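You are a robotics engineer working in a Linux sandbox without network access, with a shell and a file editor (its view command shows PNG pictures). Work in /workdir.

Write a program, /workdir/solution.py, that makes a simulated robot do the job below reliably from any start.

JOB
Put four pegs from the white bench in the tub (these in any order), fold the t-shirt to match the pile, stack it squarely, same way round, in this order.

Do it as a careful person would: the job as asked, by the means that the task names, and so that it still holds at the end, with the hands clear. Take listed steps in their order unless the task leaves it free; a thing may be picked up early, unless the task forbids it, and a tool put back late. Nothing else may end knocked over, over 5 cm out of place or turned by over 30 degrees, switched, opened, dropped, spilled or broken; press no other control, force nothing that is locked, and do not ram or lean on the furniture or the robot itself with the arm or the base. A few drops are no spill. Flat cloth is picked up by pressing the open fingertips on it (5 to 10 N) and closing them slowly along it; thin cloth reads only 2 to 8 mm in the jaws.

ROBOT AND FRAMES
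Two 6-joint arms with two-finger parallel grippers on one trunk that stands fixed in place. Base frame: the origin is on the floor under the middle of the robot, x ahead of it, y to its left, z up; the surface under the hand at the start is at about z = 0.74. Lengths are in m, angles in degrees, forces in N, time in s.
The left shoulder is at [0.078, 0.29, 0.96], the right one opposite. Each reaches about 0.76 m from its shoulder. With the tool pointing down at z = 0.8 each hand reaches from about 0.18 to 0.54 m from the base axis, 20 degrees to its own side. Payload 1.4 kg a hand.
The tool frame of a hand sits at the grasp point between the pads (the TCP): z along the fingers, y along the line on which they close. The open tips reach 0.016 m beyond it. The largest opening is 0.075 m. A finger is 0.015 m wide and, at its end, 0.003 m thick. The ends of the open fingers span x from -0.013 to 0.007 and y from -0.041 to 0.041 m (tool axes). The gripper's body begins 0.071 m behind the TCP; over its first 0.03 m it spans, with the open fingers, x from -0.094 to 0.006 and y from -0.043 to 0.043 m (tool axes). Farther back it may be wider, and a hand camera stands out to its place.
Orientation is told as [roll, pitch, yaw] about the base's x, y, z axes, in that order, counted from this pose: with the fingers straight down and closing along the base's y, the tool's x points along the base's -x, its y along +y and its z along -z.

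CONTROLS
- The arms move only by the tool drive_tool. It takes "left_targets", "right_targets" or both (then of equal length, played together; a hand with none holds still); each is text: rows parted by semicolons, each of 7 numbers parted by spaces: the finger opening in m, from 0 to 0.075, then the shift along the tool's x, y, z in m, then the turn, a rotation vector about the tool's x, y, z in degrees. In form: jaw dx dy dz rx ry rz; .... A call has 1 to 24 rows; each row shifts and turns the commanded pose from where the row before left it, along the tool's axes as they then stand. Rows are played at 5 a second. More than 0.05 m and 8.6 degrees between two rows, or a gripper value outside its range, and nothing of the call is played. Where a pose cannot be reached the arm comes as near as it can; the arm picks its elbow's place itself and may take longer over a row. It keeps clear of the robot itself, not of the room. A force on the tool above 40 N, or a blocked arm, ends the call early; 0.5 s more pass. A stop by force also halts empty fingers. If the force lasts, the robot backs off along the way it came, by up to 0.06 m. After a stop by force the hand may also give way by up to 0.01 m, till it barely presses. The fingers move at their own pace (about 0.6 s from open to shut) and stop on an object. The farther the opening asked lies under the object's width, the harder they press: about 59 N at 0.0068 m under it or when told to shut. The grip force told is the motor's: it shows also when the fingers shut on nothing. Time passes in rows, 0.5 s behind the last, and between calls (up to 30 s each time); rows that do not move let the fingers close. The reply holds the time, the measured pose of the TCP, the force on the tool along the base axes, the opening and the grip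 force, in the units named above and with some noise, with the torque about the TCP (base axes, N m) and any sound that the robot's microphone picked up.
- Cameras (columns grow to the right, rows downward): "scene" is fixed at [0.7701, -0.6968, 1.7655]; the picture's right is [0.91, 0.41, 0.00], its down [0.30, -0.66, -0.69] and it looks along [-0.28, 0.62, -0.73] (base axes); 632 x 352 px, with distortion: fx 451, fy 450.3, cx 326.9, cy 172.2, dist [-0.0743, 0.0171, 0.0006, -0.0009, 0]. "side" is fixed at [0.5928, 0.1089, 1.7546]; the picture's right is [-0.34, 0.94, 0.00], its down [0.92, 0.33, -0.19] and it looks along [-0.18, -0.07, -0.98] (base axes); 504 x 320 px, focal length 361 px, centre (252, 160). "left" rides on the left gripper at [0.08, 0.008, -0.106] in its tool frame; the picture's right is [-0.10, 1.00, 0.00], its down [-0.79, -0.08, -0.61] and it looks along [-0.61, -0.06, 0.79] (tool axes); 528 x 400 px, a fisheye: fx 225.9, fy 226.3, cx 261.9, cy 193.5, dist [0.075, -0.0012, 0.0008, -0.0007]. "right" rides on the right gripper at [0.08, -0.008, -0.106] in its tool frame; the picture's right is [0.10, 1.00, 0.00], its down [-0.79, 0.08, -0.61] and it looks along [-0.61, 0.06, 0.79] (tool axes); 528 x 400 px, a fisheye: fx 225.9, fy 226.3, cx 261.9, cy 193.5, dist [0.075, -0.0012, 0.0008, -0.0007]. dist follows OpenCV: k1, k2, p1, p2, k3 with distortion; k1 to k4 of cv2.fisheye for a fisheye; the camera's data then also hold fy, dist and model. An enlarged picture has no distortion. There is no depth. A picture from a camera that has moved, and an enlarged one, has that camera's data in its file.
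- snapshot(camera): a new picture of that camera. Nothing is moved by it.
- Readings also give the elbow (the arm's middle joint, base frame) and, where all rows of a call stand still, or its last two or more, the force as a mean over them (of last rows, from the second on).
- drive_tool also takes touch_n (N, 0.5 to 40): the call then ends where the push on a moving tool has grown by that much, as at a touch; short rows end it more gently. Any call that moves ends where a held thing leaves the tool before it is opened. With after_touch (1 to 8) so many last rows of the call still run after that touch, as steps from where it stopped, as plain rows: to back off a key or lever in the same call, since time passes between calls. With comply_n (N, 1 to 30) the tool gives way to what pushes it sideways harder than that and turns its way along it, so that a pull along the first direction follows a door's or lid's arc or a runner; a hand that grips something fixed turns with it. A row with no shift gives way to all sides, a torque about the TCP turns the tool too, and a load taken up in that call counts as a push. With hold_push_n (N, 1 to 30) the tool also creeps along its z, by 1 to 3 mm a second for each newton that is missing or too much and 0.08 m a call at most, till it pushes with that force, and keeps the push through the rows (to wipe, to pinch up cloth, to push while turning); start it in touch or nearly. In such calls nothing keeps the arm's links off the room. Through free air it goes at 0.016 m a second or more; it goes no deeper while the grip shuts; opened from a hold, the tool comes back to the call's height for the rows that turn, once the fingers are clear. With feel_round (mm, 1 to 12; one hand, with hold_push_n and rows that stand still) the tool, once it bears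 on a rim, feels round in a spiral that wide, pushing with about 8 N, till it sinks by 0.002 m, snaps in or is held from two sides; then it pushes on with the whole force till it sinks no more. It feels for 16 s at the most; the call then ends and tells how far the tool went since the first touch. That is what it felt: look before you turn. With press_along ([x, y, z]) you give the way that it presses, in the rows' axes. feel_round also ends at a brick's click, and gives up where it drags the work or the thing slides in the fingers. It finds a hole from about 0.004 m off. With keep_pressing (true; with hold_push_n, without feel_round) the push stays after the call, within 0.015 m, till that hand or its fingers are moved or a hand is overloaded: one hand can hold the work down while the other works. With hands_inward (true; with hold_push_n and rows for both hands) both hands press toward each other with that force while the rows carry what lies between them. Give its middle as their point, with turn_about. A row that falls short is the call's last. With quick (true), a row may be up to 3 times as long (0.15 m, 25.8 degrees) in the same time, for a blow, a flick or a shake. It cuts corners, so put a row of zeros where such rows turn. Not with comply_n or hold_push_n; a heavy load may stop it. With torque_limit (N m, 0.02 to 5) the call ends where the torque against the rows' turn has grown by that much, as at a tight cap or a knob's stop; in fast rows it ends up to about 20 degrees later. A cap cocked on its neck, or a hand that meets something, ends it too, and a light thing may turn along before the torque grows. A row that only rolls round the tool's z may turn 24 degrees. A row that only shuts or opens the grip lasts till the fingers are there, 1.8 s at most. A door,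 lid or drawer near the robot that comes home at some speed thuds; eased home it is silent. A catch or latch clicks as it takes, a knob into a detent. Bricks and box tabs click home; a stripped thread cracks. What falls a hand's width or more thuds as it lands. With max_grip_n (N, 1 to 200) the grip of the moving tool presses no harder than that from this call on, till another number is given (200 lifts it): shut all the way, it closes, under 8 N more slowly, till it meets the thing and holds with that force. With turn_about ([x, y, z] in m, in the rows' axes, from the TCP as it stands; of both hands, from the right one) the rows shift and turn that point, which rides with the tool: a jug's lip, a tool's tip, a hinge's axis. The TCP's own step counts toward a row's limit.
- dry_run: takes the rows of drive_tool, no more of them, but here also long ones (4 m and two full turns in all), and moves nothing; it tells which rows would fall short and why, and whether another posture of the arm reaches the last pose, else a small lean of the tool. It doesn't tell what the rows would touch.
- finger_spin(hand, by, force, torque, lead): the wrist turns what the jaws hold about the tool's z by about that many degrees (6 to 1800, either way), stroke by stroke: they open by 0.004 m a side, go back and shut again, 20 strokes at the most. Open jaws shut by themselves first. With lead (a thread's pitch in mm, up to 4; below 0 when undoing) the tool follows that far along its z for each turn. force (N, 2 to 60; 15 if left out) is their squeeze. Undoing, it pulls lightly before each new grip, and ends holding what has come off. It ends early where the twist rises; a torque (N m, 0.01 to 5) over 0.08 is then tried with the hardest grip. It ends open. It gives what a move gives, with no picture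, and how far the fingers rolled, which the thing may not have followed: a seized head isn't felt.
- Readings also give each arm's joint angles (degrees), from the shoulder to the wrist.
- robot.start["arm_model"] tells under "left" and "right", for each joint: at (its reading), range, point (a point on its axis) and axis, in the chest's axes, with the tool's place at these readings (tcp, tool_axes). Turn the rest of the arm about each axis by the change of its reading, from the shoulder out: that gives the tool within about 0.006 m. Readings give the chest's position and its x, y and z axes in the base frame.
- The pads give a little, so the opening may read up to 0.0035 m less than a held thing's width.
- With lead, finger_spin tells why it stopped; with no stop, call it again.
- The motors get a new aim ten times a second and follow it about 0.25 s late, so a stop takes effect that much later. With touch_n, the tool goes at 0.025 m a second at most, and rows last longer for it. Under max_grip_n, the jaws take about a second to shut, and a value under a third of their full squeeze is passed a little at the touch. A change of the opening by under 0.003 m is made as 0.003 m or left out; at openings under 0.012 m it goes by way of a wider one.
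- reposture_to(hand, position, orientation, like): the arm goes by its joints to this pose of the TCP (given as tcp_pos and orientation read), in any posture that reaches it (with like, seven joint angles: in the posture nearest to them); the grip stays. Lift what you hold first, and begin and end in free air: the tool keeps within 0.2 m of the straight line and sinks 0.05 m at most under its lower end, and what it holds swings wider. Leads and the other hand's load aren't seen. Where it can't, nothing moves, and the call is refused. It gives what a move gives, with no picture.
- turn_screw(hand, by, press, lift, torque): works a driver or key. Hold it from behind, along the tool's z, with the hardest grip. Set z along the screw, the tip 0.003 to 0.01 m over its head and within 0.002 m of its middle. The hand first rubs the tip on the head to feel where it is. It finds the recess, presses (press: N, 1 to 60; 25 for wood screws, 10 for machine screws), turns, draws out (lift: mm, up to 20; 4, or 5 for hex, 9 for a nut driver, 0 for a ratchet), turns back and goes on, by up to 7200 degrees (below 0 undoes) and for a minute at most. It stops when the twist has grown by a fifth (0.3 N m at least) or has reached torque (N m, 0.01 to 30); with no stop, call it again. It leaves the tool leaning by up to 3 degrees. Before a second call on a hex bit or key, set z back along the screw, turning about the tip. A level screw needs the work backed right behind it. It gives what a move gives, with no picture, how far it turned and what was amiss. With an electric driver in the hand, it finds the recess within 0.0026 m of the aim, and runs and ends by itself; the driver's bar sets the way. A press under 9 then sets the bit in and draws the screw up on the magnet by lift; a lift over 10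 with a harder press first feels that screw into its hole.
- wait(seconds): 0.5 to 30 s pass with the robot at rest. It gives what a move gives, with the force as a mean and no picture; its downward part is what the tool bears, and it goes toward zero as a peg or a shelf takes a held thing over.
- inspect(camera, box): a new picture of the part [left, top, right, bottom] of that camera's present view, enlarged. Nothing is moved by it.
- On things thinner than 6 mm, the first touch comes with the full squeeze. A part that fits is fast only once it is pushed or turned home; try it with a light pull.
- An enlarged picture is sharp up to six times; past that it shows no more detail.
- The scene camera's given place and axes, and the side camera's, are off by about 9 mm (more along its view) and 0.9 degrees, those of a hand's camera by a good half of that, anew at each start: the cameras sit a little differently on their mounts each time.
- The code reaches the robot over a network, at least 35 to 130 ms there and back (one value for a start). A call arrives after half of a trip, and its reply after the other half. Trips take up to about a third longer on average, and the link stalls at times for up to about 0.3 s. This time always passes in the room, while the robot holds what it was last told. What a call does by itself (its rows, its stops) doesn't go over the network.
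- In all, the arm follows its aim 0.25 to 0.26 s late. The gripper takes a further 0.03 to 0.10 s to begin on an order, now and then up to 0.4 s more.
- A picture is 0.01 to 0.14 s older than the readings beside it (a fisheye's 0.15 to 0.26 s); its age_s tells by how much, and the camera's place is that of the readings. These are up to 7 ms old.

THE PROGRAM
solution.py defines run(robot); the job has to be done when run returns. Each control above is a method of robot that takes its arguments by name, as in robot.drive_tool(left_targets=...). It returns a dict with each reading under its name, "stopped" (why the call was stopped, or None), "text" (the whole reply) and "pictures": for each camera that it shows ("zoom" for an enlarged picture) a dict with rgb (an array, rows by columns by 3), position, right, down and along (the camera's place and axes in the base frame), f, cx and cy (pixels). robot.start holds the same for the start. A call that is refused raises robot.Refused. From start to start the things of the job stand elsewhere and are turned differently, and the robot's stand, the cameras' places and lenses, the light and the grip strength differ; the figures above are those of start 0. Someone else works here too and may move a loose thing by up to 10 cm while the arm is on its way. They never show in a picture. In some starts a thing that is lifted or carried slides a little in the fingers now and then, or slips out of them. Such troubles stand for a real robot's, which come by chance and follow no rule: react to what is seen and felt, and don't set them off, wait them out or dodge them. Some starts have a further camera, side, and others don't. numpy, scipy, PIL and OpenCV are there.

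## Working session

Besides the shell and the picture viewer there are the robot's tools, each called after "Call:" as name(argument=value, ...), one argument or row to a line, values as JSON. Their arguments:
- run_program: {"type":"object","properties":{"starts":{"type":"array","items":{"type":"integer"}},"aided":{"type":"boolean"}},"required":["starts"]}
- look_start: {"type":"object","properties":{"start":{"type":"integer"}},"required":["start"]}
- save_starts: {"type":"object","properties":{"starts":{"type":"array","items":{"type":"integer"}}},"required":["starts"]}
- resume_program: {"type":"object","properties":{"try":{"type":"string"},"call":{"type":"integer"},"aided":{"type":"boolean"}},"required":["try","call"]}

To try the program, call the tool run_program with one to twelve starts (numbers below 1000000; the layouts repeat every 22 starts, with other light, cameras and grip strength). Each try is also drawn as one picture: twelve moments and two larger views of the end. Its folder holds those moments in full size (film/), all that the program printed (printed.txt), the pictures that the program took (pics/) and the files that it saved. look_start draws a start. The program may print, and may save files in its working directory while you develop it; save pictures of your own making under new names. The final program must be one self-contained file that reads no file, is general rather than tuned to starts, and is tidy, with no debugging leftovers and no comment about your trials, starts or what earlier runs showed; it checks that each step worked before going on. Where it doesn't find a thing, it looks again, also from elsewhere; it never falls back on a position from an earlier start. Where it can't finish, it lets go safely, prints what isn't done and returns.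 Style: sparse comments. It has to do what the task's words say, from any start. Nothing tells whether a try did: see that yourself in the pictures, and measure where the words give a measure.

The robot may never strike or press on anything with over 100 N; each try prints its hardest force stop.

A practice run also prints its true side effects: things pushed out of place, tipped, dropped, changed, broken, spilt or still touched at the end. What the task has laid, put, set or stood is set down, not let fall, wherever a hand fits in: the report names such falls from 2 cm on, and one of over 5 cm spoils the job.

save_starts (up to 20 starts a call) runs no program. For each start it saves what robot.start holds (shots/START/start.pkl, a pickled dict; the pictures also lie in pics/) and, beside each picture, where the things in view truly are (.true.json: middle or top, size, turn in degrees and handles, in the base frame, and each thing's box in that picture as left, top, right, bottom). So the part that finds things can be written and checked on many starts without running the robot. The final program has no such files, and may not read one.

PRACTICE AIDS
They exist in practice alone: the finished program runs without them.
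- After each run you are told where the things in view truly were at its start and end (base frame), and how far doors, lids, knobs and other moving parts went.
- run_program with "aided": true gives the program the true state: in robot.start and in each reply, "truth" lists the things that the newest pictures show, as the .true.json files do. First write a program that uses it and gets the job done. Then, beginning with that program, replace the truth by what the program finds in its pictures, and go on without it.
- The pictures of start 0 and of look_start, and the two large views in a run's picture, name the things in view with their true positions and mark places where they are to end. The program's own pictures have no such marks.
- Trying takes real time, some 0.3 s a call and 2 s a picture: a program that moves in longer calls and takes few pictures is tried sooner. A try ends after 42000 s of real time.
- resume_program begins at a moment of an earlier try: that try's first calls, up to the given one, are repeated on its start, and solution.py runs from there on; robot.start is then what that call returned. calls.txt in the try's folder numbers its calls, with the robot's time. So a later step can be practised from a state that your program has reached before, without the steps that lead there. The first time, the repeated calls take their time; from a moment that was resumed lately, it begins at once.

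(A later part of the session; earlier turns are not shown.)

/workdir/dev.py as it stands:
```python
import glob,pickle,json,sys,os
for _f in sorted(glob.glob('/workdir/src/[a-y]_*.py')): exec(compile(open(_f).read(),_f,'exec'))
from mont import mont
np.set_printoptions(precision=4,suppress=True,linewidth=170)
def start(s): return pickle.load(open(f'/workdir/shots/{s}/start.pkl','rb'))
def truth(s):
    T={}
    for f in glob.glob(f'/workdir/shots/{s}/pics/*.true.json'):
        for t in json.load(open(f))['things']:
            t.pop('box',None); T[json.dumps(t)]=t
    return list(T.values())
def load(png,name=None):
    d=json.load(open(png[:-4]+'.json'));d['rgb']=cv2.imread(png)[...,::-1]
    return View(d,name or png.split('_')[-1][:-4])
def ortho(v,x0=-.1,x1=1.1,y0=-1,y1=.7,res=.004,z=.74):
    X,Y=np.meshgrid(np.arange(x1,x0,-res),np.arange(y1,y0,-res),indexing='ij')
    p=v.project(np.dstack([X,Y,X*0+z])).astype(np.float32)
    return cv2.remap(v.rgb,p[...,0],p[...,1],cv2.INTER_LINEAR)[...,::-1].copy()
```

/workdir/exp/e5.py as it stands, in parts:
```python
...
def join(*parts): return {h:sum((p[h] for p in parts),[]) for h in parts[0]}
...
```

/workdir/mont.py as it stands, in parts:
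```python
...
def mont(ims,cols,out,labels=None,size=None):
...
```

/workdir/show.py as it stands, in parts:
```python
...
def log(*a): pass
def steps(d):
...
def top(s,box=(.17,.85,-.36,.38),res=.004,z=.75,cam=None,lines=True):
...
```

View /workdir/v/a.png

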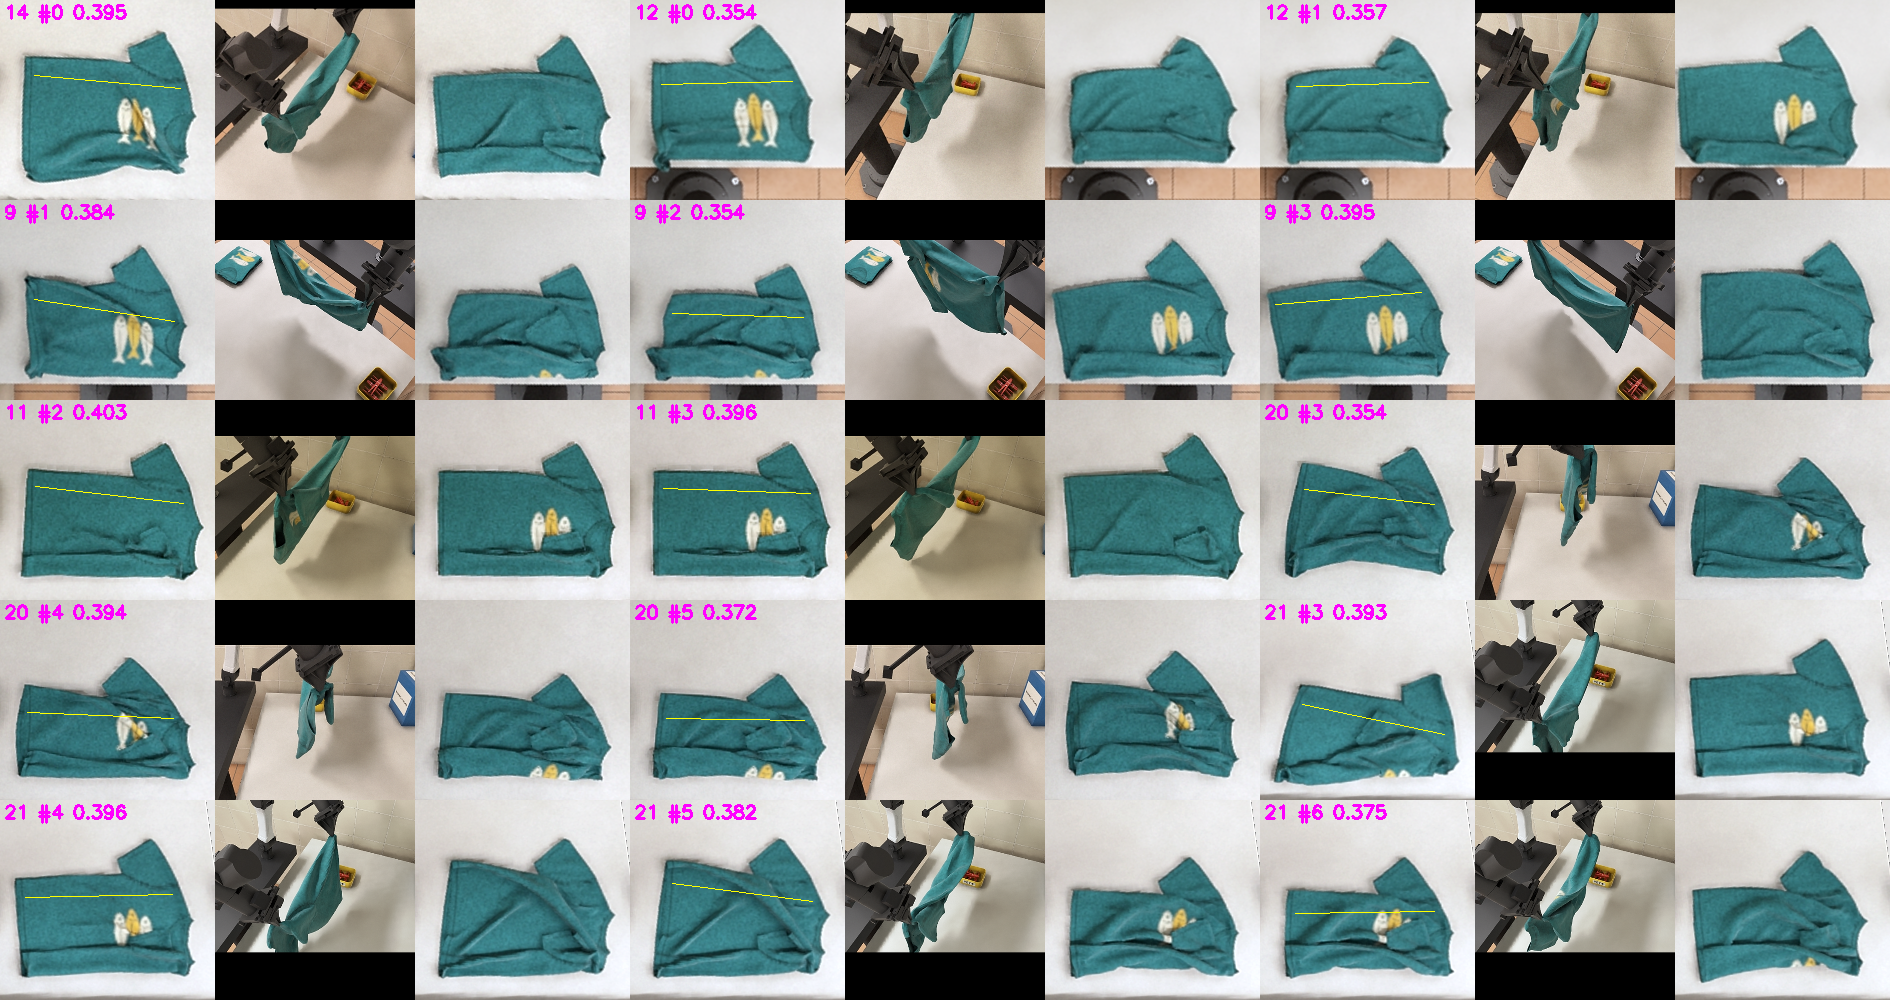

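```bash
cd /workdir; export OPENBLAS_NUM_THREADS=1; cat > tmp/v5.py <<'E'
exec(open('show.py').read().split("if __name__")[0])
import re
ims=[];L=[]
for n,a,b in ((4,0,16),(15,0,14),(1,0,8),(14,0,6),(5,0,6)):
    S=[s for s in steps('runs/017_start%d'%n) if 'pile' in s];T=open('runs/017_start%d/log.txt'%n).read().split('\n')
    for k,s in list(enumerate(S))[a:b]:
        hi=S[k+1]['n'] if k+1<len(S) else 999;R=[l for l in T if l.startswith('[') and s['n']<int(l[1:].split()[0])<hi]
        w=[re.findall(r'\]\] \[(.*?), (.*?)\]',l)[0] for l in R if 'pinched' in l];st=[l.split()[-1] for l in R if 'stretch' in l]
        ims.append(top(s,(.22,.76,-.3,.33),.003));L.append('%d %s %s %s'%(n,s['label'][:2],'/'.join('%d'%(float(x)*1e4) for x in w[0]) if w else '',st[-1][1:4] if st else ''))
mont(ims,9,'v/a.png',L)
E
python3 - < tmp/v5.py
```

```text
(no output)
```

View /workdir/v/a.png

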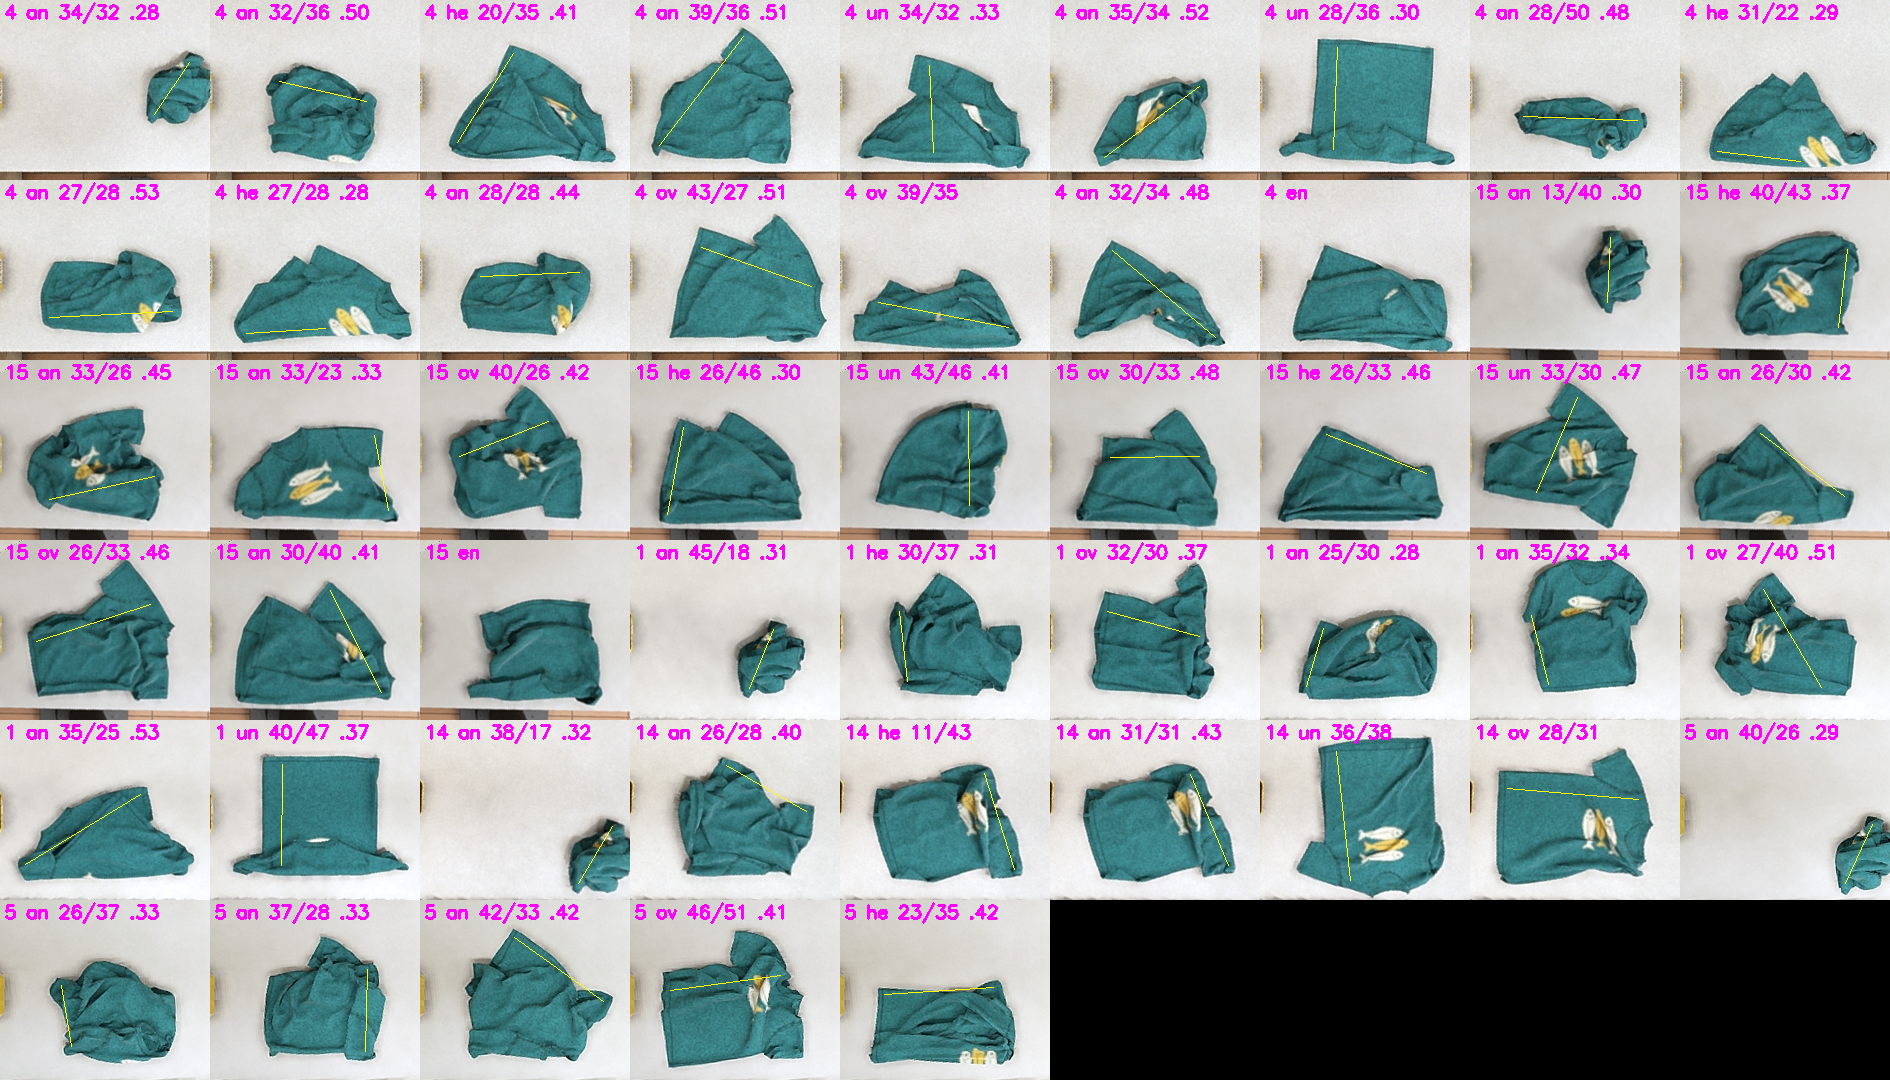

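```bash
cd /workdir; ls; wc -l src/*.py exp/*.py sim/*.py
```

```text
__pycache__
build.sh
dev.py
exp
fake.py
faketest.py
mkwhich.py
mont.py
old
pics
runs
shots
show.py
sim
solution.py
src
start0
tmp
v
   183 src/a_kin.py
    58 src/b_cam.py
   332 src/c_body.py
   303 src/d_see.py
   177 src/e_bench.py
   177 src/f_pegs.py
   107 src/g_shape.py
   105 src/h_hold.py
   184 src/i_shirt.py
   136 src/j_stack.py
    23 exp/cal.py
    23 exp/cal2.py
    43 exp/devlib.py
    26 exp/e1.py
    50 exp/e2.py
    26 exp/e3.py
   143 exp/e4.py
    50 exp/e5.py
    19 exp/e6.py
    16 exp/e7.py
    50 exp/e8.py
    55 exp/e9.py
    30 exp/pnp.py
     4 exp/which.py
   186 sim/bot.py
    24 sim/ca.py
    35 sim/cb.py
   216 sim/cloth.py
    29 sim/eg.py
    34 sim/gen.py
    15 sim/go.py
   149 sim/jit.py
    16 sim/lab.py
    22 sim/pk.py
    41 sim/pol.py
    15 sim/t1.py
    24 sim/t2.py
    20 sim/t3.py
    16 sim/t4.py
    29 sim/t5.py
    25 sim/t6.py
    20 sim/t7.py
    25 sim/ts.py
    35 sim/tw.py
    11 sim/u1.py
    30 sim/world.py
  3337 total
```

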